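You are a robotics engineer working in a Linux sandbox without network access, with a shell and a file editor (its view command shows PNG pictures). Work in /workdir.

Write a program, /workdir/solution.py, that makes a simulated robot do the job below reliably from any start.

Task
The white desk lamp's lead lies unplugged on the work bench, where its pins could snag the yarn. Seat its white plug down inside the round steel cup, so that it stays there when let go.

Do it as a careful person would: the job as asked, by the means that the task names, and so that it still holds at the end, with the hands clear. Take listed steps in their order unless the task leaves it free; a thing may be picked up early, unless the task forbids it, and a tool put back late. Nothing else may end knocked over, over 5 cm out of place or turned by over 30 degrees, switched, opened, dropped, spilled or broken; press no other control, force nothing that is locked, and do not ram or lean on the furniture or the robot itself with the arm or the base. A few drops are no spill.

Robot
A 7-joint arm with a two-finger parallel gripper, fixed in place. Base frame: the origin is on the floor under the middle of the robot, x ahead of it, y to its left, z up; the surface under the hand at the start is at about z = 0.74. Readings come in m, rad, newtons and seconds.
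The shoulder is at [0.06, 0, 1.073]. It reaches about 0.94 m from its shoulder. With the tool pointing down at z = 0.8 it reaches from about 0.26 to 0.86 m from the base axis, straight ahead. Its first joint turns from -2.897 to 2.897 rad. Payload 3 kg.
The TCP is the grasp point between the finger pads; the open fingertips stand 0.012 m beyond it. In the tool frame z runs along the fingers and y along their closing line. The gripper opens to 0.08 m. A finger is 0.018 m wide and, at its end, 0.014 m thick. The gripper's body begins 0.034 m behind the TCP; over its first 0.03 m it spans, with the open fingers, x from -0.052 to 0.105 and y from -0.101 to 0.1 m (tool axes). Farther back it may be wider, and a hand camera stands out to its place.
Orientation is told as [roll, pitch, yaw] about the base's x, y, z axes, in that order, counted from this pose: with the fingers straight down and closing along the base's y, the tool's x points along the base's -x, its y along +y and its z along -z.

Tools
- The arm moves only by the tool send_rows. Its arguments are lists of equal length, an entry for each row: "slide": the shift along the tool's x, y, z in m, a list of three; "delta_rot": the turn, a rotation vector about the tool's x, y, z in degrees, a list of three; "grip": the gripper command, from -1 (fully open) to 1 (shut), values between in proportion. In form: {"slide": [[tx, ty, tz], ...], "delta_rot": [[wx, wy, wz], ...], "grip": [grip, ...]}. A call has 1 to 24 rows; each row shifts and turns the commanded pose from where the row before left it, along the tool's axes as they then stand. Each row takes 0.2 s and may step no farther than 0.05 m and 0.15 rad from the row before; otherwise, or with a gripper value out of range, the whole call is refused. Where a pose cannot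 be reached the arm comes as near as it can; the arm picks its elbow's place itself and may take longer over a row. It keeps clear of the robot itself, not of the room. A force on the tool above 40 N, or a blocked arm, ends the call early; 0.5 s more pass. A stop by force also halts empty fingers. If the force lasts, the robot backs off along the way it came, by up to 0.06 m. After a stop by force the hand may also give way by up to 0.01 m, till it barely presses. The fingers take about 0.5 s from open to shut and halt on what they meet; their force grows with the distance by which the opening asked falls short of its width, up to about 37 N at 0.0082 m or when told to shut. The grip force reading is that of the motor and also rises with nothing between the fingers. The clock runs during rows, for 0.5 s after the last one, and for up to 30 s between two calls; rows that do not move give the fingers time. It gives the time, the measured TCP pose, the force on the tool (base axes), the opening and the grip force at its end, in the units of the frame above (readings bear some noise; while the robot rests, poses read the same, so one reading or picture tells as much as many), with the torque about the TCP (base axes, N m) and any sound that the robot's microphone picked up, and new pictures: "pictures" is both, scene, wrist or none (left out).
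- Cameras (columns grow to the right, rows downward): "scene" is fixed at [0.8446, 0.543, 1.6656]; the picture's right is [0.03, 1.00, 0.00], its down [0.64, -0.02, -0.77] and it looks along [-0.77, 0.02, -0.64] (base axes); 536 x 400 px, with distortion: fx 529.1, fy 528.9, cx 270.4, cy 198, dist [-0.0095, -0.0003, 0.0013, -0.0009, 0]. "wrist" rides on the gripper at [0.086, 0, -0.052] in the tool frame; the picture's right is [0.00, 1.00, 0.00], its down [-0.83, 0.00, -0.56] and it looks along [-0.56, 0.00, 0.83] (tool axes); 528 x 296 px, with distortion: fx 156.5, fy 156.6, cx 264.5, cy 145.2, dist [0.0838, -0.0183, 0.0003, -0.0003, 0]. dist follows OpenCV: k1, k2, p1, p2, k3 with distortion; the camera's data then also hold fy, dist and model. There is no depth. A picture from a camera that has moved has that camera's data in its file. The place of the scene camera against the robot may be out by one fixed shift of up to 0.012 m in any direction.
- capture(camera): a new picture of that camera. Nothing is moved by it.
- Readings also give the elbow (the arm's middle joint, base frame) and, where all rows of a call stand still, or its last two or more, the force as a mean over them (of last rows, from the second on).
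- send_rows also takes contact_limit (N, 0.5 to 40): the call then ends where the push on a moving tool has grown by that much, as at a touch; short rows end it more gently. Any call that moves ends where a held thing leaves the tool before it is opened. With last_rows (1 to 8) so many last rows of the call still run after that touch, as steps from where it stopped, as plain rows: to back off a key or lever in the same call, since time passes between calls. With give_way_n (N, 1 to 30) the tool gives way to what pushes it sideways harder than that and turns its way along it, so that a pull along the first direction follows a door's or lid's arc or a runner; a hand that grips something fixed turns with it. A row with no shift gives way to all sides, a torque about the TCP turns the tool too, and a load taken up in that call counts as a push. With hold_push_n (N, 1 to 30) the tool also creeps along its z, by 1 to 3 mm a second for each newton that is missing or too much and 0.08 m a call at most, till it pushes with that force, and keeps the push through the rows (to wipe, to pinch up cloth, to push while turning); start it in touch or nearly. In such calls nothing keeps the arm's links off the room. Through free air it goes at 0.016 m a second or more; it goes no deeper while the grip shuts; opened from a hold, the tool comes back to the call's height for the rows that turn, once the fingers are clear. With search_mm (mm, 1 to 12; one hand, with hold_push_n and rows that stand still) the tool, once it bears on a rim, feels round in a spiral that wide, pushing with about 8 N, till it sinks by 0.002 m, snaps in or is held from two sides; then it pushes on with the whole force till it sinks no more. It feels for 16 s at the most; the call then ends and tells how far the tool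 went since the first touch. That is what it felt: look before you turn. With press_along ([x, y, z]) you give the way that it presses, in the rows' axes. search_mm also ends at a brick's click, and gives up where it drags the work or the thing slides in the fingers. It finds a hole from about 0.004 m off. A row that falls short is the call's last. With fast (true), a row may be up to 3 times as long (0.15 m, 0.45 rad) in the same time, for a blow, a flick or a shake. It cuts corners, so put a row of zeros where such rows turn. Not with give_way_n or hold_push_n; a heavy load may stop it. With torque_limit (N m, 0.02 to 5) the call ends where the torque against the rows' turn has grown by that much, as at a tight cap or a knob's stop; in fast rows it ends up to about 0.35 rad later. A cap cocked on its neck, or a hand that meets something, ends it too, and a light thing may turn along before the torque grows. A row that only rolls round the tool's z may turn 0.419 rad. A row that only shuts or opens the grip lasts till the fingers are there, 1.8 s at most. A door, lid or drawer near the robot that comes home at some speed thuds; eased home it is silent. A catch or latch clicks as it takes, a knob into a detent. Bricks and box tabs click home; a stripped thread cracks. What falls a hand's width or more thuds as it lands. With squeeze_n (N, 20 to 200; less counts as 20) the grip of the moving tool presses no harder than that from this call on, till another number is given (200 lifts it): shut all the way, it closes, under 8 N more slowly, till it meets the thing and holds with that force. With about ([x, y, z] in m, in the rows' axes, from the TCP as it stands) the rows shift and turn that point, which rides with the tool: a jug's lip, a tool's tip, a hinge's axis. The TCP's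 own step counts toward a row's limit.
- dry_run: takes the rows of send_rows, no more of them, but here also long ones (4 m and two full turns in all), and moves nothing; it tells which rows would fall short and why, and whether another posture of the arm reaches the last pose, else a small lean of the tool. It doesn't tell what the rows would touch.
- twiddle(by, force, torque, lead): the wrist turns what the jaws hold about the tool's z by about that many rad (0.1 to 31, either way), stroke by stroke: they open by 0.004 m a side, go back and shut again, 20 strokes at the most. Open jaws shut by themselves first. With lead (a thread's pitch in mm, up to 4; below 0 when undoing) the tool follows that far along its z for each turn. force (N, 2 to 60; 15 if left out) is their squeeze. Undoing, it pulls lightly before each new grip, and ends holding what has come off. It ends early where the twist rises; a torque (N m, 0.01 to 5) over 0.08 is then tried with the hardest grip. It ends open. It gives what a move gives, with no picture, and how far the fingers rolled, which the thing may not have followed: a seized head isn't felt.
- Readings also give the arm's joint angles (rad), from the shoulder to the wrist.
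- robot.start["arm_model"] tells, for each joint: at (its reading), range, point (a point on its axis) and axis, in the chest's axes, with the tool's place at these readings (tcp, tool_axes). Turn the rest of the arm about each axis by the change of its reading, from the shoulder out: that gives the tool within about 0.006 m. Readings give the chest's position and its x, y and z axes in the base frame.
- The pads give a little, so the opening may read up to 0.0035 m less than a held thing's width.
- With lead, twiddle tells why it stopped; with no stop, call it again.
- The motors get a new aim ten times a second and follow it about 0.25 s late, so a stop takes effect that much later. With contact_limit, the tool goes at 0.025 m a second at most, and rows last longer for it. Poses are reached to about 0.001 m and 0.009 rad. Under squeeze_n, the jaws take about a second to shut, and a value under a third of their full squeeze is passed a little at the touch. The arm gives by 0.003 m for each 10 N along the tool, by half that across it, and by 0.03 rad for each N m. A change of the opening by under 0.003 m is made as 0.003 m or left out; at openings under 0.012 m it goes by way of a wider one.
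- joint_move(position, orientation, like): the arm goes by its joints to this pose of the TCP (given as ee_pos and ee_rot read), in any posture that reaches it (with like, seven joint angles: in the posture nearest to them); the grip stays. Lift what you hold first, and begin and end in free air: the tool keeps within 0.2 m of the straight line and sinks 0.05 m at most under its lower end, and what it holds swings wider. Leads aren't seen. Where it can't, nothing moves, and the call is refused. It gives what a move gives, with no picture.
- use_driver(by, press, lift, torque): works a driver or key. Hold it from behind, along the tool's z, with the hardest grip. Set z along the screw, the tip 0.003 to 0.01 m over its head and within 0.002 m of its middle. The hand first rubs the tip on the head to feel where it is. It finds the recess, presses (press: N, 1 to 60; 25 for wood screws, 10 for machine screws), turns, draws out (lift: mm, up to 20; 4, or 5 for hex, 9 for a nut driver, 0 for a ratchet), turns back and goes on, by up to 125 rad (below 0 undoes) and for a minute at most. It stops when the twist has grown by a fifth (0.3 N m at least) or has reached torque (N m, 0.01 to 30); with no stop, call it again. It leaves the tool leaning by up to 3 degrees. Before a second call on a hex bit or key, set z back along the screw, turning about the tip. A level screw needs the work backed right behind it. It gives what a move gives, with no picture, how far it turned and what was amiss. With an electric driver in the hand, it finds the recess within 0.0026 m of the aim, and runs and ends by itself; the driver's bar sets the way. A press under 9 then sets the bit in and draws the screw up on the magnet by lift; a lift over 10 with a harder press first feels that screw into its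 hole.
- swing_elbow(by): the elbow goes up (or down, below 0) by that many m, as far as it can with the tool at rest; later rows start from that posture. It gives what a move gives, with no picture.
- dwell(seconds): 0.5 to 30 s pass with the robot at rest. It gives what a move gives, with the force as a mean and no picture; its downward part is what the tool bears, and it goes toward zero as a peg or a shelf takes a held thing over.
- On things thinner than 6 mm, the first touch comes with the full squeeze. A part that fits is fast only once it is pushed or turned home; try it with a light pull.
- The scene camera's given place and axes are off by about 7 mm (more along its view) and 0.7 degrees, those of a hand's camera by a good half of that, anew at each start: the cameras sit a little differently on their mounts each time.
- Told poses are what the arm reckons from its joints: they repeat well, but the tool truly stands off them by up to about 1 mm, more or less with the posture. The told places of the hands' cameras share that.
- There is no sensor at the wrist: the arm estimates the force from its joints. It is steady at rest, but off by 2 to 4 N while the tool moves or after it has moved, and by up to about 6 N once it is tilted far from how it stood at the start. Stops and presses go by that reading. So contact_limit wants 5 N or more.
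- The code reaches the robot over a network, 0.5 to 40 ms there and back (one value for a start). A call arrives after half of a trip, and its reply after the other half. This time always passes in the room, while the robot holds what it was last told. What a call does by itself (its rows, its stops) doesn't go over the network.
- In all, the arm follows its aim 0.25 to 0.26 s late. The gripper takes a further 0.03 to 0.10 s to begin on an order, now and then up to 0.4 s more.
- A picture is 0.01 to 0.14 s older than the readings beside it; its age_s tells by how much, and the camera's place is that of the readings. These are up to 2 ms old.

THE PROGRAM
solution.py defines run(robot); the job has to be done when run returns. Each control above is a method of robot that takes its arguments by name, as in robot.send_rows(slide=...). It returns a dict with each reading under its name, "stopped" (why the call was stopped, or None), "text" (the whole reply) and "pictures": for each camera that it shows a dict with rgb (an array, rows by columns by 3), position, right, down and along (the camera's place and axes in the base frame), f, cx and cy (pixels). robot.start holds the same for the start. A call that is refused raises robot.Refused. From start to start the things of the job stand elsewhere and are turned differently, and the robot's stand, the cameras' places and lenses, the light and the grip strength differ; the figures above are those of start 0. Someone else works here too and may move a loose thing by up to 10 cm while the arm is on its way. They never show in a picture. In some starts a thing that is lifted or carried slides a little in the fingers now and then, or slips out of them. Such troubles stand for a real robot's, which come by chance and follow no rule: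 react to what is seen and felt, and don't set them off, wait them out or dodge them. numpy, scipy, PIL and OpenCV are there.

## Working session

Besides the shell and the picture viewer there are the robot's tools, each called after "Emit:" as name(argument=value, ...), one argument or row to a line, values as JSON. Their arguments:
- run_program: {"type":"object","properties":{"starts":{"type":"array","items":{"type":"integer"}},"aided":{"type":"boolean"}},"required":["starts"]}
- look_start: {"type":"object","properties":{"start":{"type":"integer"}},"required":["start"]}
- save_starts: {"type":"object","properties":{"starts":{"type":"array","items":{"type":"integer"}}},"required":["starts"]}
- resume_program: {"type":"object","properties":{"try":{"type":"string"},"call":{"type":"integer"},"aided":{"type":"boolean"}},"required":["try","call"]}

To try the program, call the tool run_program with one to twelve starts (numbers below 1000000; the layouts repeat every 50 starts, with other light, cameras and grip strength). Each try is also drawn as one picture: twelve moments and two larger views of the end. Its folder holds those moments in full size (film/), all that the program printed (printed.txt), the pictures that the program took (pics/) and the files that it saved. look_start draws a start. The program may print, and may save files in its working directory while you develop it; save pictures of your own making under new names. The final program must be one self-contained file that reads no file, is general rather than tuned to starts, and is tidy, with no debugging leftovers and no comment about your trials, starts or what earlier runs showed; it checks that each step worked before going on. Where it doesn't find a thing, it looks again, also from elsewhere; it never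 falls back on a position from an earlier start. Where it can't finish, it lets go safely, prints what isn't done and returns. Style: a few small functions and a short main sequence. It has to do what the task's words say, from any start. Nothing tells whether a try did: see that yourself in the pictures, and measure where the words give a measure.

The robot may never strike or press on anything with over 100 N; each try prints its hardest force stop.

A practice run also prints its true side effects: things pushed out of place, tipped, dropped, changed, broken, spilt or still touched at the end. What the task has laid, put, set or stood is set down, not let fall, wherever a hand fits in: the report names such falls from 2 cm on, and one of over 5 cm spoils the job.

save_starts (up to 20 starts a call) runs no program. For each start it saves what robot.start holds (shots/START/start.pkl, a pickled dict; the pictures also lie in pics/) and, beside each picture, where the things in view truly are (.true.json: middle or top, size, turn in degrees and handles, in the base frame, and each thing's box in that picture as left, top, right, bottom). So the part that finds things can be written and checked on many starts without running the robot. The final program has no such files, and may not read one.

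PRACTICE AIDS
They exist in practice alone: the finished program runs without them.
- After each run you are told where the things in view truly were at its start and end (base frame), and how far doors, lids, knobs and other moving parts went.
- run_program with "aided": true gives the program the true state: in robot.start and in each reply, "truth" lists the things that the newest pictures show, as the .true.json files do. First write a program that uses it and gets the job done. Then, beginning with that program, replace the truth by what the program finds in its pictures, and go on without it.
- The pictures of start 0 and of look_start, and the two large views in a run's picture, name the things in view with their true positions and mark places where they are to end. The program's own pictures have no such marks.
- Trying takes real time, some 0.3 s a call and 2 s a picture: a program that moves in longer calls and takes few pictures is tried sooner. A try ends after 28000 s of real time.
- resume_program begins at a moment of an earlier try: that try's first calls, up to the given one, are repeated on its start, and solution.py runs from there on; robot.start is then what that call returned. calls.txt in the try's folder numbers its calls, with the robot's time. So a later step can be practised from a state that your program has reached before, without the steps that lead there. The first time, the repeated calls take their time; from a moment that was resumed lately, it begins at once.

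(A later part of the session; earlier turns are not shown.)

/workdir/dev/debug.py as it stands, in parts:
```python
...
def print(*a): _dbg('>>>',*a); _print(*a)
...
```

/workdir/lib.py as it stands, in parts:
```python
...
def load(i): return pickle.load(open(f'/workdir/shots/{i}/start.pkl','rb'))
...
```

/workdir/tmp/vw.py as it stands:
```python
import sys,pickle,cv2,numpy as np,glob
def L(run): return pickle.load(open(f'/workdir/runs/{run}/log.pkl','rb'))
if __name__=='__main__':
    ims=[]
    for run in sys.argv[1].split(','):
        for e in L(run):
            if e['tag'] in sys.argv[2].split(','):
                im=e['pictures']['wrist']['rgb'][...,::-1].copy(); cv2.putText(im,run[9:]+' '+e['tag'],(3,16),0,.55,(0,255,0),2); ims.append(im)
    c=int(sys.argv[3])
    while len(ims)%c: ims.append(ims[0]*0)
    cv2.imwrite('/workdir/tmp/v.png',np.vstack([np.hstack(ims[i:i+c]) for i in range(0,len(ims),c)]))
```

View /workdir/runs/033_start27/film.png

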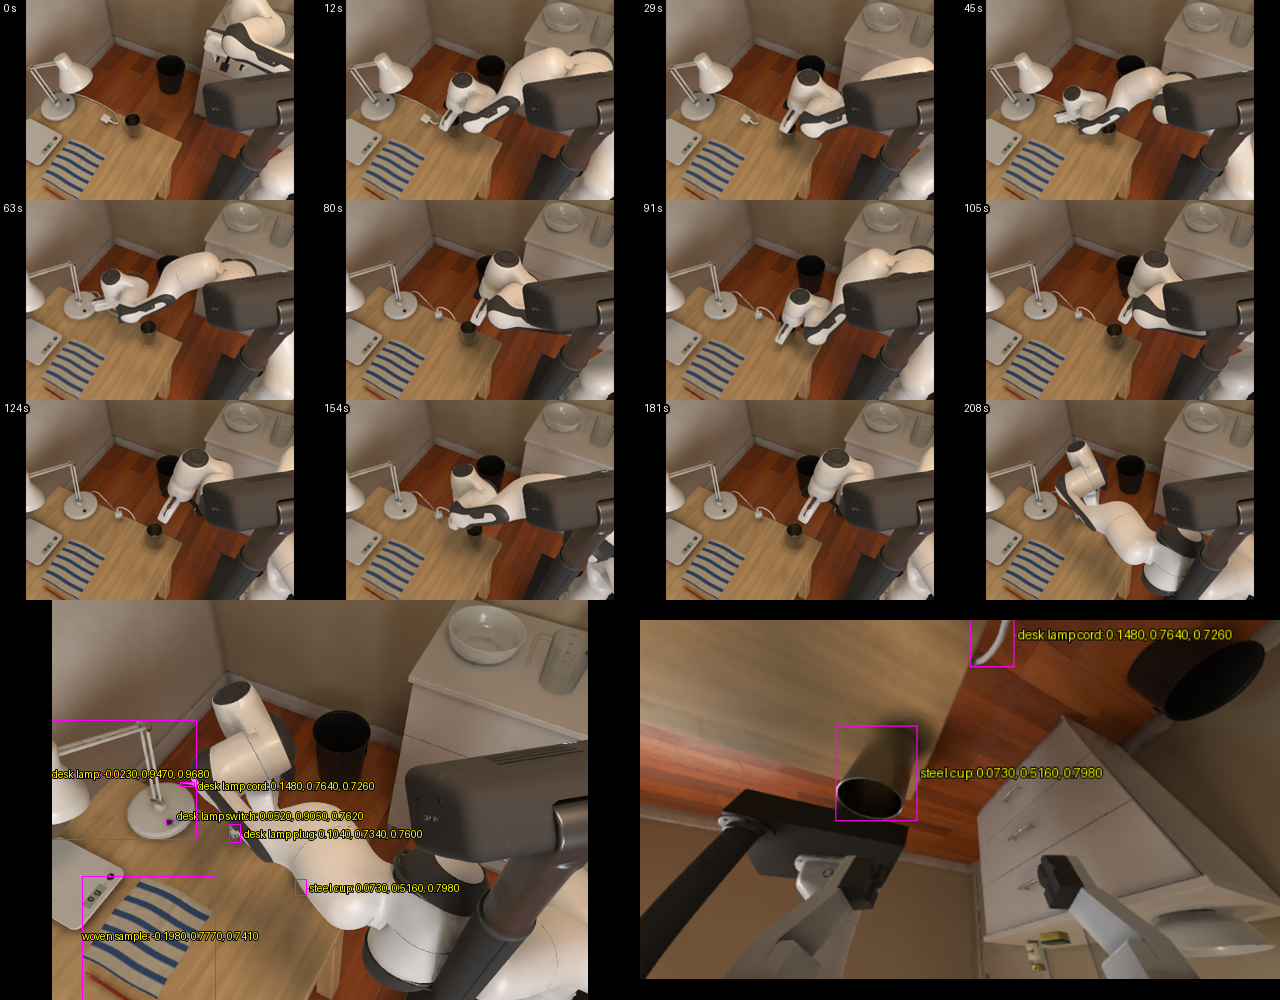

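```bash
cd /workdir && wc -l dev/main.py && cat dev/main.py
```

```text
603 dev/main.py
"""Seat the desk lamp's plug in the steel cup.

The plug and the fingers do not fit into the cup together, so the hand pinches
the lead just behind the plug and lowers the plug in on it.
"""
from collections import namedtuple
from contextlib import suppress

import cv2
import numpy as np
from scipy import ndimage
from scipy.spatial.transform import Rotation

UP = np.array([0.0, 0.0, 1.0])
FLAT = np.array([1.0, 1.0, 0.0])
DOWN = np.diag([-1.0, 1.0, -1.0])  # the tool's axes at ee_rot = 0

# The robot (m, rad).
SHOULDER = np.array([0.06, 0.0, 0.0])
REACH = 0.92
CAMERA = np.array([0.086, 0.0, -0.052])
FINGERTIP = np.array([[9, 49.4, 9.3], [9, 38.6, 9], [0, 37.9, 7],  # outline of an open black tip, tool frame
                      [-9, 40.6, -5.2], [-9, 49, -5.4], [9, 49.6, -5.6]]) / 1000
ROUND_THE_MAST = [  # postures that bring the forearm from behind the robot's mast to its front
    [2.0, -1.0, 0.9, 2.3, 0.8, 1.6, 1.8], [2.3, -1.2, 0.6, 2.5, 0.6, 1.8, 1.8],
    [2.6, -1.3, 0.3, 2.6, 0.3, 1.85, 1.8], [2.8, -1.4, 0.1, 2.6, 0.1, 1.94, 1.8],
    [2.6, -1.5, 0, 2.6, 0, 2.04, 1.8], [2.2, -1.5, 0, 2.6, 0, 2.04, 1.5],
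    [1.8, -1.5, 0, 2.6, 0, 2.04, 1.0], [1.3, -1.5, 0, 2.6, 0, 2.04, 0.5],
    [1.3, -1.0, 0, 2.6, 0, 1.54, 0], [1.3, -0.4, 0, 2.3, 0, 1.24, 0]]
LEAN = -0.21  # keeps the wrist clear of the lamp's shade
OPEN = 0.08

# The things (m).
BENCH = 0.74
RIM = BENCH + 0.115
MOUTH = 0.033  # the cup's inner radius
HOLD_AT = 0.094  # along the lead, from the middle of the plug
HANG = (0.016, 0.072)  # the held plug's middle: to the camera's side of the TCP, and under it
PLUG_FOOT = 0.029  # from the hanging plug's middle down to its lowest corner
HAND_ROOM = 0.17  # from the pinch to the cup's middle

Plug = namedtuple("Plug", "middle hold heading lamp")


class Trouble(Exception):
    """A step did not work."""


# ---------------------------------------------------------------- geometry

def unit(vector):
    return vector / np.linalg.norm(vector, axis=-1, keepdims=True)


def level(angle):
    return np.stack([np.cos(angle), np.sin(angle), np.zeros_like(angle)], -1)


def bearing(vector):
    return np.arctan2(vector[1], vector[0])


def apart(a, b):
    return np.linalg.norm((a - b) * FLAT, axis=-1)


def at_height(point, height):
    return point * FLAT + height * UP


def inward(point):
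    """The level direction from a point to the robot."""
    return unit((SHOULDER - point) * FLAT)


def hand_axes(camera_side, lean=LEAN):
    """The tool's axes with the fingers down and the camera on the given side."""
    x = unit(camera_side * FLAT)
    return np.column_stack([x, np.cross(x, UP), -UP]) @ Rotation.from_rotvec([0, lean, 0]).as_matrix()


def pose_of(reply):
    return np.array(reply["ee_pos"], float), Rotation.from_euler("xyz", reply["ee_rot"]).as_matrix() @ DOWN


def level_grid(middle, reach, pitch, height):
    ticks = np.arange(-reach, reach, pitch)
    return np.stack(np.broadcast_arrays(middle[0] + ticks, middle[1] + ticks[:, None], height), -1)


def rings(radii, count=36):
    return np.multiply.outer(radii, level(np.arange(count) * 2 * np.pi / count)).reshape(-1, 3)


def climb(score, start, spans, rounds):
    """The best point and its score, from ever finer grids along the rows of spans."""
    steps = np.stack(np.meshgrid(*[np.linspace(-1, 1, 11)] * len(spans)), -1).reshape(-1, len(spans)) @ spans
    for shrink in 3.0 ** np.arange(rounds):
        trials = start + steps / shrink
        scores = score(trials)
        start = trials[np.argmax(scores)]
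    return start, scores.max()


# ---------------------------------------------------------------- seeing

class View:
    """A picture whose layers can be read at points of the base frame."""

    def __init__(self, shot, shift=0.0):
        self.eye = np.array(shot["position"], float) + shift
        self.axes = np.array([shot["right"], shot["down"], shot["along"]], float)
        self.focal = np.array([shot["f"], shot["fy"]])
        self.middle = np.array([shot["cx"], shot["cy"]])
        self.dist = shot["dist"]
        red, green, blue = np.log(cv2.GaussianBlur(np.float32(shot["rgb"]), (0, 0), 0.6) + 8).transpose(2, 0, 1)
        self.light, self.warmth, self.tint = (red + green + blue) / 3, red - blue, green - (red + blue) / 2

    def read(self, layer, points, outside=0.0):
        local = (points - self.eye) @ self.axes.T
        xy = local[..., :2] / np.maximum(local[..., 2:], 1e-3)
        r2 = np.minimum((xy ** 2).sum(-1, keepdims=True), 4.0)
        uv = xy * (1 + self.dist[0] * r2 + self.dist[1] * r2 ** 2) * self.focal + self.middle
        return ndimage.map_coordinates(layer, [uv[..., 1], uv[..., 0]], order=1, cval=outside)

    def wood_and_white(self, near, reach=0.0):
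        """Layers for bare wood and for white plastic, judged against the bench near a point."""
        points = level_grid(near, max(reach, 0.3), 0.01, BENCH)
        light, warmth, tint = (self.read(layer, points) for layer in (self.light, self.warmth, self.tint))
        bench = (tint > 0.035) & (warmth > 0.4) & (warmth < 1.0) & (light > 4.2)
        light, warmth = (np.median(light[bench]), np.median(warmth[bench])) if bench.sum() > 20 else (4.7, 0.7)
        paler, lighter = warmth - self.warmth, self.light - light
        wood = (abs(paler) < 0.16) & (self.tint > 0.025) & (lighter > -1.0)
        white = np.clip(paler / 0.48, 0, 1) * (paler < 0.85) * np.clip(2 + lighter / 0.3, 0, 1)
        return np.float32(wood), np.float32(white)


def mount_error(replies):
    """How far the hand's camera sits off its told place (tool frame), from the open fingertips."""
    sides = np.roll(FINGERTIP, -1, 0) - FINGERTIP
    edge = (FINGERTIP + np.linspace(0.15, 0.85, 5)[:, None, None] * sides).reshape(-1, 3)
    out = unit(np.cross(np.tile(sides, (5, 1)), edge - CAMERA))
    out *= 0.0012 * np.sign(np.sum(out * (edge - FINGERTIP.mean(0)), -1, keepdims=True))
    edge, out = (np.vstack([one, one * [1, -1, 1]]) for one in (edge, out))
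    looks = [(View(reply["pictures"]["wrist"]), *pose_of(reply)) for reply in replies]

    def contrast(shifts):
        points = np.stack([edge + out, edge - out])[:, None] - shifts[:, None]
        lights = np.array([view.read(view.light, tcp + points @ axes.T) for view, tcp, axes in looks])
        return np.tanh(lights[:, 0] - lights[:, 1]).mean((0, 2))

    return climb(contrast, np.zeros(3), 0.011 * np.eye(3), 3)[0]


def find_cup(view, near=SHOULDER, reach=REACH):
    """The middle of the cup's rim: a dark disc of the mouth's size over wood. None if it is not seen."""
    def contrast(middles, gap, count):
        inner, outer = (view.read(view.light, middles[:, None] + rings(MOUTH + d, count), np.nan) for d in (-gap, gap))
        return np.nan_to_num(np.tanh(outer - inner) * (inner < np.log(90))).mean(-1)

    wood, _ = view.wood_and_white(near, reach)
    grid = level_grid(near, reach, 0.005, RIM).reshape(-1, 3)
    rough = contrast(grid, 0.007, 24)
    best, best_score = None, 0.36
    while rough.max() > 0.5:
        peak = grid[np.argmax(rough)]
        rough[apart(grid, peak) < 0.04] = 0
        middle, score = climb(lambda m: contrast(m, 0.002, 60), peak, 0.008 * np.eye(3)[:2], 3)
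        on_bench = view.read(wood, at_height(middle, BENCH) + rings([0.05, 0.08, 0.11])).mean()
        if score > best_score and on_bench > 0.25:
            best, best_score = middle, score
    return best


def trace_lead(view, white, plug):
    """Beam search for the thin white line that leaves the plug: its lengths, its points, how clear it is."""
    step = 0.006
    lengths = np.arange(0.022, 0.146, step)
    heading = np.arange(90) * np.pi / 45
    paths, score = (plug + lengths[0] * level(heading))[:, None], np.zeros(len(heading))
    for length in lengths[1:]:
        turns = np.linspace(-0.35, 0.35, 9) * (0.1 if length < 0.036 else 1.0)  # the sleeve is stiff
        parent, turn = np.repeat(np.arange(len(paths)), len(turns)), np.tile(turns, len(paths))
        heading = heading[parent] + turn
        height = BENCH + np.interp(length, [0, 0.035, 0.085], [0.026, 0.017, 0.0035])
        point = at_height(paths[parent, -1] + step * level(heading), height)
        across = np.multiply.outer([-0.008, -0.0015, 0.0015, 0.008], level(heading + np.pi / 2))
        score = score[parent] + [-0.5, 0.5, 0.5, -0.5] @ view.read(white, point + across) - 0.8 * turn ** 2
        order = np.argsort(-score)
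        cells = np.round(np.column_stack([point[:, :2] / 0.0012, heading / 0.1]))[order]
        keep = order[np.sort(np.unique(cells, axis=0, return_index=True)[1])[:300]]
        paths = np.concatenate([paths[parent], point[:, None]], 1)[keep]
        heading, score = heading[keep], score[keep]
    return lengths, paths[0], score[0] / (len(lengths) - 1)


def find_plug(view, near=SHOULDER, reach=REACH, least_score=0.22):
    """The lying plug: a small white block on wood that has a lead. None if it is not seen."""
    wood, white = view.wood_and_white(near, reach)
    pitch = 0.002
    grid = level_grid(near, reach, pitch, BENCH + 0.026)
    thicker_than_lead = cv2.getStructuringElement(cv2.MORPH_ELLIPSE, (13, 13))
    blobs, count = ndimage.label(ndimage.binary_opening(view.read(white, grid) > 0.6, thicker_than_lead))
    best, best_score = None, least_score
    for points in (grid[blobs == label] for label in range(1, count + 1)):
        middle = points.mean(0)
        bare = view.read(wood, at_height(middle, BENCH + 0.01) + rings([0.045, 0.06])).mean()
        if 0.0007 < len(points) * pitch ** 2 < 0.004 and bare > 0.55:
            lengths, lead, clearness = trace_lead(view, white, middle)
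            if clearness * bare ** 2 > best_score:
                k = np.argmin(abs(lengths - HOLD_AT))
                best = Plug(middle, lead[k], unit(lead[k - 3] - lead[k + 2]), lead[-1] + 0.2 * unit(lead[-1] - lead[-4]))
                best_score = clearness * bare ** 2
    return best


def find_hanging_plug(view, tcp, axes):
    """The middle of the plug's body as it hangs under the fingers. None if it is not there."""
    ahead = unit(axes[:, 0] * FLAT)
    expected = tcp + HANG[0] * ahead - HANG[1] * UP
    plane = np.array([axes[:, 1], np.cross(unit(expected - view.eye), axes[:, 1])])
    _, white = view.wood_and_white(tcp)
    ring = rings(1.0, 48)[:, :2]
    outline = ring / np.linalg.norm(ring / [0.0145, 0.022], 3, axis=1, keepdims=True)

    def fit(poses):
        turned = np.einsum("nij,kj->nki", Rotation.from_rotvec(poses * UP).as_matrix()[:, :2, :2], outline)
        core, inner, outer = (expected + (poses[:, None, :2] + size * turned) @ plane for size in (0.45, 0.85, 1.15))
        edge = np.tanh(2 * (view.read(view.light, inner) - view.read(view.light, outer)))
        return ((edge + view.read(white, inner) - view.read(white, outer)) / 2 + view.read(white, core) - 1).mean(-1)

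    pose, score = climb(fit, np.array([0.01, 0.0, 0.0]), np.diag([0.025, 0.025, 0.5]), 4)
    ray = expected + pose[:2] @ plane - view.eye
    return view.eye + ray * ((expected - view.eye) @ ahead) / (ray @ ahead) if score > 0.4 else None


def lead_out_of_cup(view, cup):
    """The way the lead leaves the cup. None unless it crosses the rim just once and the mouth is clear."""
    _, white = view.wood_and_white(cup)
    round_rim = view.read(white, cup + rings(MOUTH + np.array([-0.006, 0.0, 0.006]), 72)).reshape(3, -1) > 0.5
    ways = rings(1.0, 72)[ndimage.maximum_filter1d(round_rim, 11, mode="wrap").all(0)]
    mouth_filled = view.read(white, cup + rings([0.008, 0.016, 0.024])).mean() > 0.4
    if mouth_filled or not len(ways) or np.linalg.norm(ways.mean(0)) < 0.8:
        return None
    return unit(ways.mean(0))


def crowds(cup, plug, spare=0.0):
    """Whether the cup stands where the hand has to be to pinch the lead."""
    return np.minimum(apart(cup, plug.hold), apart(cup, plug.middle) - 0.03) < HAND_ROOM + spare


def free_spot(view, cup, plug):
    """Bare wood near the cup, on the robot's side, where the cup leaves the hand room at the plug."""
    wood, _ = view.wood_and_white(cup)
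    spots = level_grid(cup, 0.3, 0.01, BENCH).reshape(-1, 3)
    bare = view.read(wood, spots[:, None] + rings([0.015, 0.035, 0.05], 20)).mean(-1) > 0.95
    spots = spots[bare & ~crowds(spots, plug, 0.02)]
    if not len(spots):
        raise Trouble("there is no free spot for the cup")
    return at_height(spots[np.argmin(apart(spots, cup) + apart(spots, SHOULDER) * 0.6)], RIM)


# ---------------------------------------------------------------- moving

class Arm:
    """The robot, moved in the base frame. A move that fails raises Trouble."""

    def __init__(self, robot):
        self.robot, self.reply = robot, robot.start
        self.grip, self.mount = -1.0, np.zeros(3)

    def pose(self):
        return pose_of(self.reply)

    def rows(self, slides, turn=(0, 0, 0), **options):
        self.reply = self.robot.send_rows(slide=np.array(slides).tolist(), grip=[self.grip] * len(slides),
                                          delta_rot=[np.degrees(turn).tolist()] * len(slides), **options)

    def move(self, goal, axes=None, step=0.03, **options):
        here, now = self.pose()
        turn = Rotation.from_matrix(now.T @ (now if axes is None else axes)).as_rotvec()
        count = int(max(np.linalg.norm(goal - here) / step, np.linalg.norm(turn) / 0.12)) + 1
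        slides = Rotation.from_rotvec(np.outer(np.arange(count) / count, -turn)).apply(now.T @ (goal - here) / count)
        for first in range(0, count, 24):
            self.rows(slides[first:first + 24], turn / count, **options)
            if self.reply["stopped"]:
                raise Trouble(self.reply["stopped"])
        if np.linalg.norm(self.pose()[0] - goal) > 0.006:
            raise Trouble("the arm does not reach its goal")

    def touch_down(self, height):
        """Creeps straight down to a height, or till something is touched."""
        here, axes = self.pose()
        count = min(24, int((here[2] - height) / 0.0012) + 1)
        if count > 0:
            self.rows([axes.T @ UP * (height - here[2]) / count] * count, contact_limit=6)

    def rise(self, height):
        here = self.pose()[0]
        if here[2] < height:
            self.move(at_height(here, height), step=0.012)

    def jaws(self, width, **options):
        self.grip = 1 - 2 * width / OPEN
        self.rows([[0, 0, 0]], **options)
        return self.reply["grip_width"]

    def look(self, camera="wrist"):
        self.rows([[0, 0, 0]], pictures=camera)
        return View(self.reply["pictures"][camera], self.pose()[1] @ self.mount if camera == "wrist" else 0.0)

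    def swing(self, goal, axes, posture):
        self.reply = self.robot.joint_move(position=goal.tolist(), like=[float(angle) for angle in posture],
                                           orientation=Rotation.from_matrix(axes @ DOWN).as_euler("xyz").tolist())
        if self.reply["stopped"]:
            raise Trouble(self.reply["stopped"])

    def pose_at(self, posture):
        model = self.robot.start["arm_model"]
        tcp, axes = np.array(model["tcp"], float), np.array(model["tool_axes"], float).T
        for axis, point, reading, angle in list(zip(model["axis"], model["point"], model["at"], posture))[::-1]:
            turn = Rotation.from_rotvec(unit(np.array(axis, float)) * (angle - reading)).as_matrix()
            tcp, axes = point + turn @ (tcp - point), turn @ axes
        return tcp + self.robot.start["chest position"], axes


# ---------------------------------------------------------------- the steps

def viewpoint(focus, aside):
    """A pose from which the hand's camera overlooks a place, swung aside round the robot."""
    reach = np.clip(apart(focus, SHOULDER) - 0.3, 0.36, 0.46)
    tcp = SHOULDER + reach * level(min(bearing(focus - SHOULDER) + aside, 1.95)) + (BENCH + 0.34) * UP
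    return tcp, hand_axes(tcp - focus + 0.1 * inward(focus))


def rough_place(start):
    """Where to look first: the plug or the cup as the scene camera shows them, else beyond the hand."""
    view, tcp = View(start["pictures"]["scene"]), pose_of(start)[0]
    plug, cup = find_plug(view), find_cup(view)
    if plug:
        return plug.middle
    return tcp - 0.3 * inward(tcp) if cup is None else cup


def get_ready(arm, focus):
    """Brings the arm to the work, round the mast if need be, and calibrates the hand's camera."""
    tcp, axes = viewpoint(focus, 0.0)
    posture = [bearing(tcp - SHOULDER), 0.3, 0, 1.8, 0, 1.05, 0]
    try:
        arm.swing(tcp, axes, posture)
    except arm.robot.Refused:
        for between in [np.add(arm.reply["joint angles"], [0.9, 0, 0, 0, 0, 0, 0])] + ROUND_THE_MAST:
            with suppress(arm.robot.Refused):
                arm.swing(*arm.pose_at(between), between)
        arm.swing(tcp, axes, posture)
    arm.look()
    arm.mount = mount_error([arm.robot.start, arm.reply])


def survey(arm, focus):
    """Looks from several sides till cup and plug are found; also gives the view that showed the cup."""
    cup = plug = None
    arm.rise(RIM + 0.07)
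    for aside in (0.0, -0.4, 0.35, -0.7, 0.15):
        arm.move(*viewpoint(focus, aside))
        view = arm.look()
        if cup is None:
            cup, overview = find_cup(view), view
        plug = plug or find_plug(view, least_score=0.1) or find_plug(arm.look("scene"))
        if cup is not None and plug:
            return cup, plug, overview
        focus = plug.middle if plug else focus if cup is None else cup
    raise Trouble("the cup is not seen" if cup is None else "the plug is not seen")


def look_at_cup(arm, cup):
    """Finds the cup again from above it, within a hand's breadth of where it was."""
    for back, height in ((0.03, 0.11), (0.08, 0.17)):
        arm.move(cup + back * inward(cup) + height * UP, hand_axes(inward(cup)))
        found = find_cup(arm.look(), cup, 0.14)
        if found is not None:
            return found
    raise Trouble("the cup is not seen")


def shift_cup(arm, cup, spot, side):
    """Carries the cup just clear of the bench and sets it down on the spot, the camera on the given side."""
    arm.jaws(OPEN)
    cup = look_at_cup(arm, cup)
    arm.move(cup + 0.012 * side + 0.045 * UP, hand_axes(side))
    cup = find_cup(arm.look(), cup, 0.015)
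    if cup is None:
        raise Trouble("the cup has been moved")
    grasp = RIM - 0.015
    try:
        arm.move(at_height(cup, grasp), step=0.005, contact_limit=8)
        if abs(arm.jaws(0, squeeze_n=20) - 0.069) > 0.006:
            raise Trouble("the cup is not in the jaws")
        arm.move(at_height(cup, grasp + 0.004))
        arm.move(at_height(spot, grasp + 0.004), step=0.006)
        arm.touch_down(grasp)
    finally:
        arm.jaws(OPEN, squeeze_n=200)
        arm.move(arm.pose()[0] + 0.075 * side, step=0.008)  # straight up, a fingertip would hook the lead
        arm.rise(RIM + 0.05)
    cup = look_at_cup(arm, spot)
    if apart(cup, spot) > 0.02:
        raise Trouble("the cup did not arrive")
    return cup


def way_to_lead(plug):
    """Points from the air on the robot's side, under the lamp's shade, down to just over the lead."""
    stages = ((0.085, 0.235), (0.015, 0.125), (0.0, 0.07), (0.0, 0.021))
    return [at_height(plug.hold + back * inward(plug.hold), BENCH + height) for back, height in stages]


def look_at_plug(arm, plug):
    """Finds the plug again from close by, till it is where it was expected; also gives the view."""
    for _ in range(3):
        arm.move(way_to_lead(plug)[0] - 0.02 * UP, hand_axes(plug.heading))
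        view = arm.look()
        expected, plug = plug, find_plug(view, plug.middle, 0.16)
        if not plug:
            break
        if apart(plug.hold, expected.hold) < 0.02 and plug.heading @ expected.heading > 0.9:
            return plug, view
    raise Trouble("the plug is not seen from close by")


def pick_up(arm, plug):
    """Pinches the lead behind the plug and lifts the plug on it."""
    way = way_to_lead(plug)
    arm.jaws(0.024)
    for point in way[1:]:
        arm.move(point, hand_axes(plug.heading), step=0.015)
    arm.touch_down(BENCH + 0.011)
    arm.jaws(0.014)  # a wide finger may have come to rest on the plug
    arm.touch_down(BENCH + 0.012)
    if arm.pose()[0][2] > BENCH + 0.018:
        raise Trouble("the fingers did not get down beside the lead")
    arm.move(arm.pose()[0] + 0.001 * UP)
    if not 0.003 < arm.jaws(0) < 0.009:
        raise Trouble("the lead is not in the jaws")
    for point in way[-2::-1]:
        arm.move(point, step=0.012)


def aim_plug(arm, cup, nudge):
    """Brings the hanging plug just over the cup's mouth; gives the cup's and the plug's places."""
    for clearance in (0.02, 0.006, 0.004, 0.004, 0.004):
        view = arm.look()
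        tcp, axes = arm.pose()
        plug, seen = find_hanging_plug(view, tcp, axes), find_cup(view, cup, 0.14)
        if plug is None or seen is None:
            raise Trouble("the plug is not seen under the fingers" if plug is None else "the cup is not seen")
        cup = seen
        shift = cup + nudge + (PLUG_FOOT + clearance) * UP - plug
        if apart(shift, 0) > 0.012:
            shift[2] = max(shift[2], 0.0)
        arm.move(tcp + shift, step=0.006)
        if np.linalg.norm(shift) < 0.005 and clearance < 0.005:
            break
    return cup, plug + shift


def lower_plug(arm, cup, plug):
    """Lowers the plug in steps. Gives None once it is inside, or the side on which it catches the rim."""
    start = arm.pose()[0]
    for depth in (0.014, 0.026, 0.038, 0.05):
        arm.move(start - depth * UP, step=0.004)
        view = arm.look()
        rim, body = find_cup(view, cup, 0.04), find_hanging_plug(view, *arm.pose())
        if rim is None:
            return np.zeros(3)
        if apart(rim, cup) > 0.006:
            return unit(rim - cup)
        if body is not None and apart(body, plug) > 0.009:
            return unit((body - plug) * FLAT)
    arm.move(at_height(start, max(RIM + 0.017, BENCH + 0.053 + start[2] - plug[2])), step=0.004)
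    return None


def put_into_cup(arm, cup, lamp):
    """Carries the hanging plug to the cup and lowers it in; gives the cup's place."""
    away = unit((cup - lamp) * FLAT)
    arm.move(cup - HANG[0] * away + (HANG[1] + PLUG_FOOT + 0.025) * UP, hand_axes(away), step=0.012)
    nudge = np.zeros(3)
    for _ in range(6):
        cup, plug = aim_plug(arm, cup, nudge)
        above = arm.pose()[0][2] + 0.012
        caught = lower_plug(arm, cup, plug)
        if caught is None:
            return cup
        nudge -= 0.0035 * caught
        arm.rise(above)
    raise Trouble("the plug keeps catching on the rim")


def lay_back(arm, plug):
    """Lays a plug that is still held back on the bench where it was taken."""
    if arm.grip > 0 and arm.reply["grip_width"] > 0.003 and arm.pose()[0][2] > BENCH + 0.025:
        way = way_to_lead(plug)
        arm.rise(way[0][2])
        for point in way:
            arm.move(point, hand_axes(plug.heading), step=0.012)


def look_into_cup(arm, cup):
    """Gives the cup's place and the way the lead leaves it; that is None unless the plug is inside."""
    arm.rise(RIM + 0.07)
    for side in (inward(cup), unit(inward(cup) - np.cross(UP, inward(cup)))):
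        arm.move(cup - 0.04 * side + 0.085 * UP, hand_axes(side, 0.0))
        view = arm.look()
        rim = find_cup(view, cup, 0.14)
        cup = look_at_cup(arm, cup) if rim is None else rim
        way_out = None if rim is None else lead_out_of_cup(view, rim)
        if way_out is not None:
            break
    return cup, way_out


class Job:
    """What is known so far, and the next step that follows from it."""

    def __init__(self, arm):
        self.arm = arm
        self.focus = rough_place(arm.robot.start)
        self.cup = self.home = None  # home: the cup's own place, once it has been stood aside
        self.way_out = None  # of the lead, while the plug is seen to be in the cup
        self.ready = self.plug_handled = False

    def reach_plug(self):
        """Finds the plug from close by, first standing the cup aside if the hand needs its place."""
        for _ in range(3):
            self.cup, plug, overview = survey(self.arm, self.focus)
            self.focus = plug.middle
            if not crowds(self.cup, plug):
                plug, view = look_at_plug(self.arm, plug)
                cup = find_cup(view, plug.hold, HAND_ROOM)
                self.cup = self.cup if cup is None else cup
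                if not crowds(self.cup, plug, -0.01):
                    return plug
            self.home = self.cup if self.home is None else self.home
            self.cup = shift_cup(self.arm, self.cup, free_spot(overview, self.cup, plug), inward(self.cup))
        raise Trouble("the cup stays in the hand's way")

    def seat_plug(self):
        plug = self.reach_plug()
        try:
            pick_up(self.arm, plug)
            self.plug_handled = True
            self.cup = put_into_cup(self.arm, self.cup, plug.lamp)
        except Trouble:
            lay_back(self.arm, plug)
            raise
        finally:
            self.arm.jaws(0.022)
            self.arm.rise(RIM + 0.03)

    def cup_is_aside(self):
        return self.home is not None and apart(self.cup, self.home) > 0.03

    def return_cup(self):
        side = inward(self.cup)
        if self.way_out is not None:  # the fingers keep off the lead
            side = self.way_out * np.copysign(1, self.way_out @ side)
        self.cup = shift_cup(self.arm, self.cup, self.home, side)

    def advance(self):
        """Looks at how things stand and takes the next step; True once none is left."""
        if not self.ready:
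            get_ready(self.arm, self.focus)
            self.ready = True
        if self.plug_handled:
            self.cup, self.way_out = look_into_cup(self.arm, self.cup)
        if self.way_out is None:
            self.seat_plug()
        elif self.cup_is_aside():
            self.return_cup()
        else:
            return True
        return False


def run(robot):
    job = Job(Arm(robot))
    for _ in range(8):
        try:
            if job.advance():
                print("The plug is seated in the cup.")
                return
        except (Trouble, robot.Refused) as trouble:
            print("Trouble:", trouble)
    with suppress(Trouble, robot.Refused):
        if job.cup_is_aside():
            job.return_cup()
        job.arm.rise(RIM + 0.1)
    if job.way_out is None:
        print("Not done: the plug is not seen to be in the cup.")
    if job.cup_is_aside():
        print("Not done: the cup is not back in its place.")
```

```bash
cd /workdir && ls; ls dev tmp; cat dev/debug.py; cat dev/exp8.py
```

```text
body.py
dev
lib.py
mont.py
motion.py
pics
runs
shots
solution.py
start0
tmp
dev:
debug.py
exp2.py
exp3.py
exp4.py
exp5.py
exp6.py
exp7.py
exp8.py
exp_range.py
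main.py
main_v1.py
main_v2.py
vis.py

tmp:
all.png
col.py
cup1.py
ends.py
fg.png
fg.py
fg2.py
fg3.py
fp.py
fp2.py
glob1.py
hang.py
hg1.py
hg2.py
hg3.py
hg4.pkl
hg4.py
hv.py
lamp.py
m0.png
m12.png
pins.py
pl1.py
r15
ret.py
sc.py
sc1.py
scene.png
seat.py
spot.py
v.png
vi.py
vw.py
wrist.png
z.png
z2.png


# ---- development logging
import pickle as _pk, sys as _sys
_LOG=[]; _T={}; _OUT=[]; _print=print
def _dbg(*a): _OUT.append(' '.join(str(x) for x in a))
def print(*a): _dbg('>>>',*a); _print(*a)
def _things(r):
    if 'truth' not in r: return {}
    t=r['truth']; t=t['things'] if isinstance(t,dict) else t
    return {x['name']+('' if 'centre' in x else ' floor'):x for x in t}
def _note(tag,r,mount):
    T=_things(r); _T.clear()
    if 'desk lamp plug' in T: _T['plug']=np.array(T['desk lamp plug']['centre'])
    if 'steel cup' in T: _T['cup']=np.array(T['steel cup']['centre'])
    elif 'steel cup floor' in T: _T['cup']=np.array(T['steel cup floor']['top'])
    _LOG.append(dict(tag=tag,pictures=r['pictures'],ee_pos=r['ee_pos'],ee_rot=r['ee_rot'],grip_width=r['grip_width'],truth=T,mount=mount))
    p=T.get('desk lamp plug',{});c=T.get('steel cup',{})
    _dbg('#%d %s t=%s tcp'%(len(_LOG)-1,tag,r['time_s']),r['ee_pos'],'plug',p.get('centre'),p.get('tilt'),'cup',_T.get('cup'),c.get('tilt'))
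_look=Arm.look
def _l(self,camera='wrist'):
    v=_look(self,camera); _note(_sys._getframe(1).f_code.co_name,self.reply,self.mount); return v
Arm.look=_l
def _wrap(name,key,get=lambda r:r):
    f=globals()[name]
    def g(*a,**k):
        r=f(*a,**k)
        if r is None: _dbg('    ',name,None)
        elif key in _T: _dbg('    ',name,'err mm',np.round((get(r)-_T[key])*1000,1)[:2 if key=='cup' else 3])
        else: _dbg('    ',name,np.round(get(r),4))
        return r
    globals()[name]=g
_wrap('find_cup','cup'); _wrap('find_plug','plug',lambda r:r.middle); _wrap('find_hanging_plug','plug')
_loc=lead_out_of_cup
def lead_out_of_cup(v,c):
    r=_loc(v,c); _dbg('     way out',None if r is None else round(float(np.degrees(bearing(r))))); return r
_run=run
def run(robot):
    _note('start',robot.start,np.zeros(3))
    try: _run(robot)
    finally:
        _pk.dump(_LOG,open('log.pkl','wb')); open('dbg.txt','w').write('\n'.join(_OUT)+'\n')
_rows=Arm.rows
def _r(self,*a,**k):
    _rows(self,*a,**k); r=self.reply
    if r['stopped'] or np.linalg.norm(r['wrist_force'])>12 or r.get('sound'):
        _dbg('    !',_sys._getframe(1).f_code.co_name,_sys._getframe(2).f_code.co_name,'t',r['time_s'],r['ee_pos'],'F',r['wrist_force'],'w',r['grip_width'],str(r['stopped'])[:70],r.get('sound',''))
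Arm.rows=_r

_pic=put_into_cup
def put_into_cup(arm,cup,lamp):
    return _pic(arm,cup,cup+0.3*level(bearing(lamp-cup)+0.6))
```

```bash
cd /workdir && ls runs | tail -5; ls runs/033* | head -40; cat tmp/lamp.py; cat tmp/ret.py; cat tmp/ends.py
```

```text
033_start29
033_start51
033_start52
033_start55
033_start65
runs/033_start0:
calls.txt
dbg.txt
film
film.png
log.pkl
pics
printed.txt
solution.py

runs/033_start105:
calls.txt
dbg.txt
film
film.png
log.pkl
pics
printed.txt
solution.py

runs/033_start27:
calls.txt
dbg.txt
film
film.png
log.pkl
pics
printed.txt
solution.py

runs/033_start29:
calls.txt
dbg.txt
film
film.png
log.pkl
pics
printed.txt
solution.py

import sys; sys.path.insert(0,'/workdir/tmp'); sys.path.insert(0,'/workdir/dev')
from vw import L
import numpy as np
for run in ['016_start0','016_start6']:
    print(run)
    for e in L(run):
        T=e['truth']
        print('  ',e['tag'],e['ee_pos'],[(k[5:],T[k]['centre'],T[k].get('yaw')) for k in ('desk lamp','desk lamp switch','desk lamp cord') if k in T])
    print([ (k,v) for k,v in L(run)[2]['truth'].items() if 'lamp' in k])
import sys,glob,pickle,re,numpy as np
for d in sorted(sum([glob.glob(f'/workdir/runs/{p}_start*') for p in sys.argv[1:]],[])):
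    try: L=pickle.load(open(d+'/log.pkl','rb')); txt=open(d+'/dbg.txt').read()
    except Exception: continue
    sc=[i for i,e in enumerate(L) if e['tag']=='shift_cup']
    sc=[i for i in sc if i-1 not in sc]
    if len(sc)<2: continue
    def cup(e):
        T=e['truth']
        return np.array(T['steel cup']['centre'][:2]) if 'steel cup' in T else np.array(T['steel cup floor']['top'][:2]) if 'steel cup floor' in T else np.full(2,np.nan)
    home,park,end=cup(L[sc[0]]),cup(L[sc[1]]),cup(L[-1])
    sw=[e['truth']['desk lamp switch']['centre'][:2] for e in L if 'desk lamp switch' in e['truth']]
    yaw=[e['truth'][k]['yaw'] for e in L for k in ('steel cup','steel cup floor') if k in e['truth']]
    b=lambda v: round(np.degrees(np.arctan2(v[1],v[0])))
    print(d[14:],'carry %.0f mm at'%(1000*np.linalg.norm(home-park)),b(home-park),'lamp at',b(np.array(sw[-1])-park) if sw else None,'outward',b(park-[0.06,0]),'way out',re.findall(r'way out (\S+)',txt),'end off mm',np.round((end-home)*1000),'tilt',L[-1]['truth'].get('steel cup',{}).get('tilt'),'plug z',L[-1]['truth'].get('desk lamp plug',{}).get('centre',[0,0,0])[2],'turned',round((yaw[-1]-yaw[0]+180)%360-180),len(sc))
import sys,cv2,glob,pickle,numpy as np
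ims=[]
for d in sorted(sum([glob.glob(f'/workdir/runs/{p}_start*') for p in sys.argv[1:]],[])):
    L=pickle.load(open(d+'/log.pkl','rb')); out=[];last=None
    for i,e in enumerate(L):
        if 'steel cup' in e['truth']:
            c=e['truth']['steel cup']; cur=(c['yaw'],c['tilt'])
            if cur!=last: out.append((e['tag'][:9],*cur))
            last=cur
    print(d[14:],out)
    idx=[i for i,e in enumerate(L) if e['tag']=='look_at_cup']
    for i in idx[-2:]:
        im=L[i]['pictures']['wrist']['rgb'][:230,130:400,::-1].copy(); im=cv2.resize(im,None,fx=1.4,fy=1.4); cv2.putText(im,d[14:]+' #%d'%i,(3,16),0,.5,(0,255,0),2); ims.append(im)
while len(ims)%4: ims.append(ims[0]*0)
cv2.imwrite('/workdir/tmp/v.png',np.vstack([np.hstack(ims[i:i+4]) for i in range(0,len(ims),4)]))
```

View /workdir/start0/pics/000_scene.png

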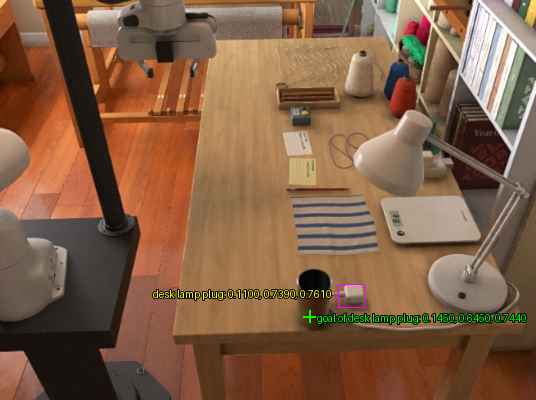

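View /workdir/runs/033_start105/film.png

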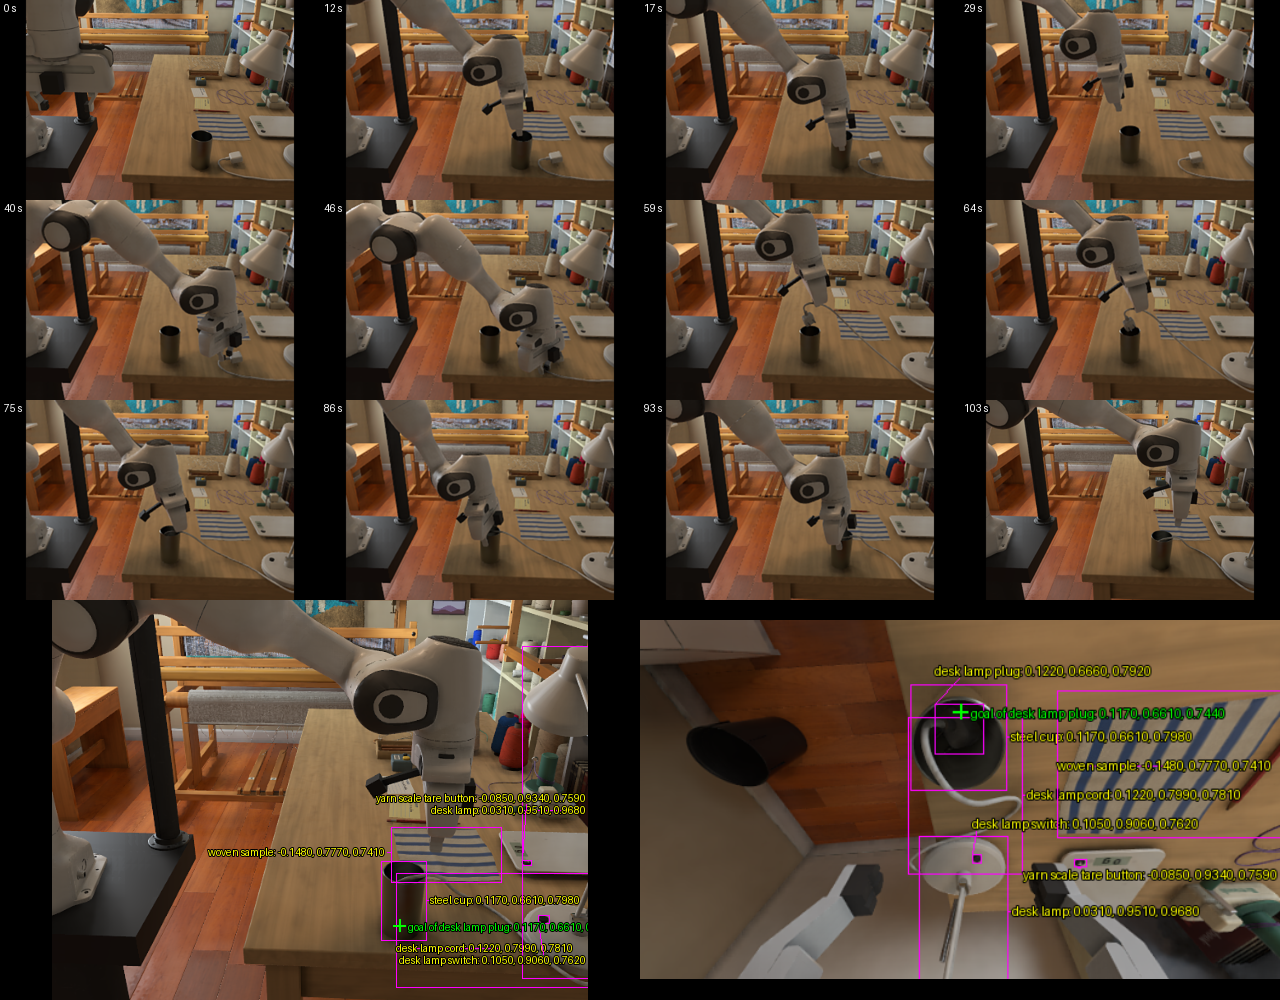

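```bash
cd /workdir && python3 - <<'E'
import pickle,numpy as np
L=pickle.load(open('runs/033_start105/log.pkl','rb'))
for i,e in enumerate(L):
    T=e['truth']
    print(i,e['tag'],e['ee_pos'],[(k[5:],T[k]['centre'],T[k].get('yaw')) for k in T if 'lamp' in k and 'centre' in T[k]])
print([ (k,v) for k,v in L[1]['truth'].items()])
E
```

```text
0 start [0.3835, 0.3458, 1.0898] [('lamp plug', [0.11, 0.784, 0.761], 2.0)]
1 get_ready [0.0897, 0.4591, 1.08] [('lamp plug', [0.11, 0.784, 0.761], 2.0)]
2 survey [0.0896, 0.4591, 1.08] [('lamp plug', [0.11, 0.784, 0.761], 2.0)]
3 survey [0.0897, 0.4591, 1.08] [('lamp plug', [0.11, 0.784, 0.761], 2.0)]
4 look_at_cup [0.115, 0.6316, 0.9658] [('lamp plug', [0.11, 0.784, 0.761], 2.0), ('lamp cord', [0.155, 0.94, 0.745], None), ('lamp', [0.07, 0.951, 0.968], 0.0)]
5 shift_cup [0.1144, 0.6493, 0.9003] [('lamp plug', [0.11, 0.784, 0.761], 2.0), ('lamp cord', [0.155, 0.94, 0.745], None), ('lamp', [0.07, 0.951, 0.968], 0.0)]
6 look_at_cup [0.0855, 0.5221, 0.9649] [('lamp plug', [0.11, 0.784, 0.761], 2.0)]
7 survey [0.0894, 0.4587, 1.0797] [('lamp plug', [0.11, 0.784, 0.761], 2.0)]
8 look_at_plug [0.1424, 0.6577, 0.9555] [('lamp plug', [0.11, 0.784, 0.761], 2.0), ('lamp cord', [0.155, 0.94, 0.745], None), ('lamp', [0.07, 0.951, 0.968], 0.0), ('lamp switch', [0.117, 1.023, 0.762], None)]
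9 aim_plug [0.0866, 0.5718, 0.9808] [('lamp plug', [0.093, 0.556, 0.909], 123.0), ('lamp cord', [0.148, 0.737, 0.864], None), ('lamp switch', [0.105, 0.906, 0.762], None), ('lamp', [0.031, 0.951, 0.968], -88.0)]
10 aim_plug [0.093, 0.5728, 0.9838] [('lamp plug', [0.097, 0.556, 0.911], 122.0), ('lamp cord', [0.151, 0.737, 0.865], None), ('lamp switch', [0.105, 0.906, 0.762], None), ('lamp', [0.031, 0.951, 0.968], -88.0)]
11 aim_plug [0.0953, 0.5727, 0.9692] [('lamp plug', [0.096, 0.555, 0.897], 119.0), ('lamp cord', [0.146, 0.736, 0.85], None), ('lamp', [0.031, 0.951, 0.968], -88.0)]
12 aim_plug [0.1005, 0.5754, 0.9671] [('lamp plug', [0.098, 0.557, 0.895], 117.0), ('lamp cord', [0.145, 0.737, 0.846], None), ('lamp switch', [0.105, 0.906, 0.762], None), ('lamp', [0.031, 0.951, 0.968], -88.0)]
13 lower_plug [0.1004, 0.5755, 0.9508] [('lamp plug', [0.097, 0.557, 0.879], 117.0), ('lamp cord', [0.14, 0.738, 0.833], None), ('lamp switch', [0.105, 0.906, 0.762], None), ('lamp', [0.031, 0.951, 0.968], -88.0)]
14 lower_plug [0.1006, 0.5759, 0.9382] [('lamp plug', [0.096, 0.557, 0.867], 116.0), ('lamp cord', [0.137, 0.738, 0.824], None), ('lamp switch', [0.105, 0.906, 0.762], None), ('lamp', [0.031, 0.951, 0.968], -88.0)]
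15 lower_plug [0.1011, 0.5752, 0.9275] [('lamp plug', [0.096, 0.556, 0.856], 115.0), ('lamp cord', [0.136, 0.739, 0.817], None), ('lamp switch', [0.105, 0.906, 0.762], None), ('lamp', [0.031, 0.951, 0.968], -88.0)]
16 lower_plug [0.1002, 0.5755, 0.9146] [('lamp plug', [0.095, 0.557, 0.843], 115.0), ('lamp cord', [0.133, 0.739, 0.808], None), ('lamp', [0.031, 0.951, 0.968], -88.0)]
17 look_into_cup [0.093, 0.5973, 0.9405] [('lamp plug', [0.094, 0.56, 0.788], 110.0), ('lamp cord', [0.128, 0.744, 0.783], None), ('lamp switch', [0.105, 0.906, 0.762], None), ('lamp', [0.031, 0.951, 0.968], -88.0)]
18 look_at_cup [0.0869, 0.5266, 0.9651] [('lamp plug', [0.094, 0.56, 0.788], 110.0), ('lamp cord', [0.128, 0.744, 0.783], None), ('lamp', [0.031, 0.951, 0.968], -88.0)]
19 shift_cup [0.0863, 0.5444, 0.8996] [('lamp plug', [0.094, 0.56, 0.788], 110.0), ('lamp cord', [0.128, 0.744, 0.783], None), ('lamp switch', [0.105, 0.906, 0.762], None), ('lamp', [0.031, 0.951, 0.968], -88.0)]
20 look_at_cup [0.114, 0.6327, 0.9649] [('lamp plug', [0.122, 0.666, 0.792], 121.0), ('lamp cord', [0.122, 0.799, 0.781], None), ('lamp switch', [0.105, 0.906, 0.762], None), ('lamp', [0.031, 0.951, 0.968], -88.0)]
21 look_into_cup [0.121, 0.7012, 0.9402] [('lamp plug', [0.122, 0.666, 0.792], 121.0), ('lamp cord', [0.122, 0.799, 0.781], None), ('lamp', [0.031, 0.951, 0.968], -88.0), ('lamp switch', [0.105, 0.906, 0.762], None)]
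[('desk lamp plug', {'name': 'desk lamp plug', 'centre': [0.11, 0.784, 0.761], 'size': [0.036, 0.04, 0.043], 'yaw': 2.0, 'tilt': 15, 'foot_top_z': [0.735, 0.787]}), ('steel cup floor', {'name': 'steel cup', 'top': [0.115, 0.661, 0.744], 'size': [0.045, 0.045], 'yaw': 4.0}), ('steel cup', {'name': 'steel cup', 'centre': [0.115, 0.661, 0.798], 'size': [0.07, 0.068, 0.115], 'yaw': 4.0, 'tilt': 0, 'foot_top_z': [0.74, 0.855]})]
```

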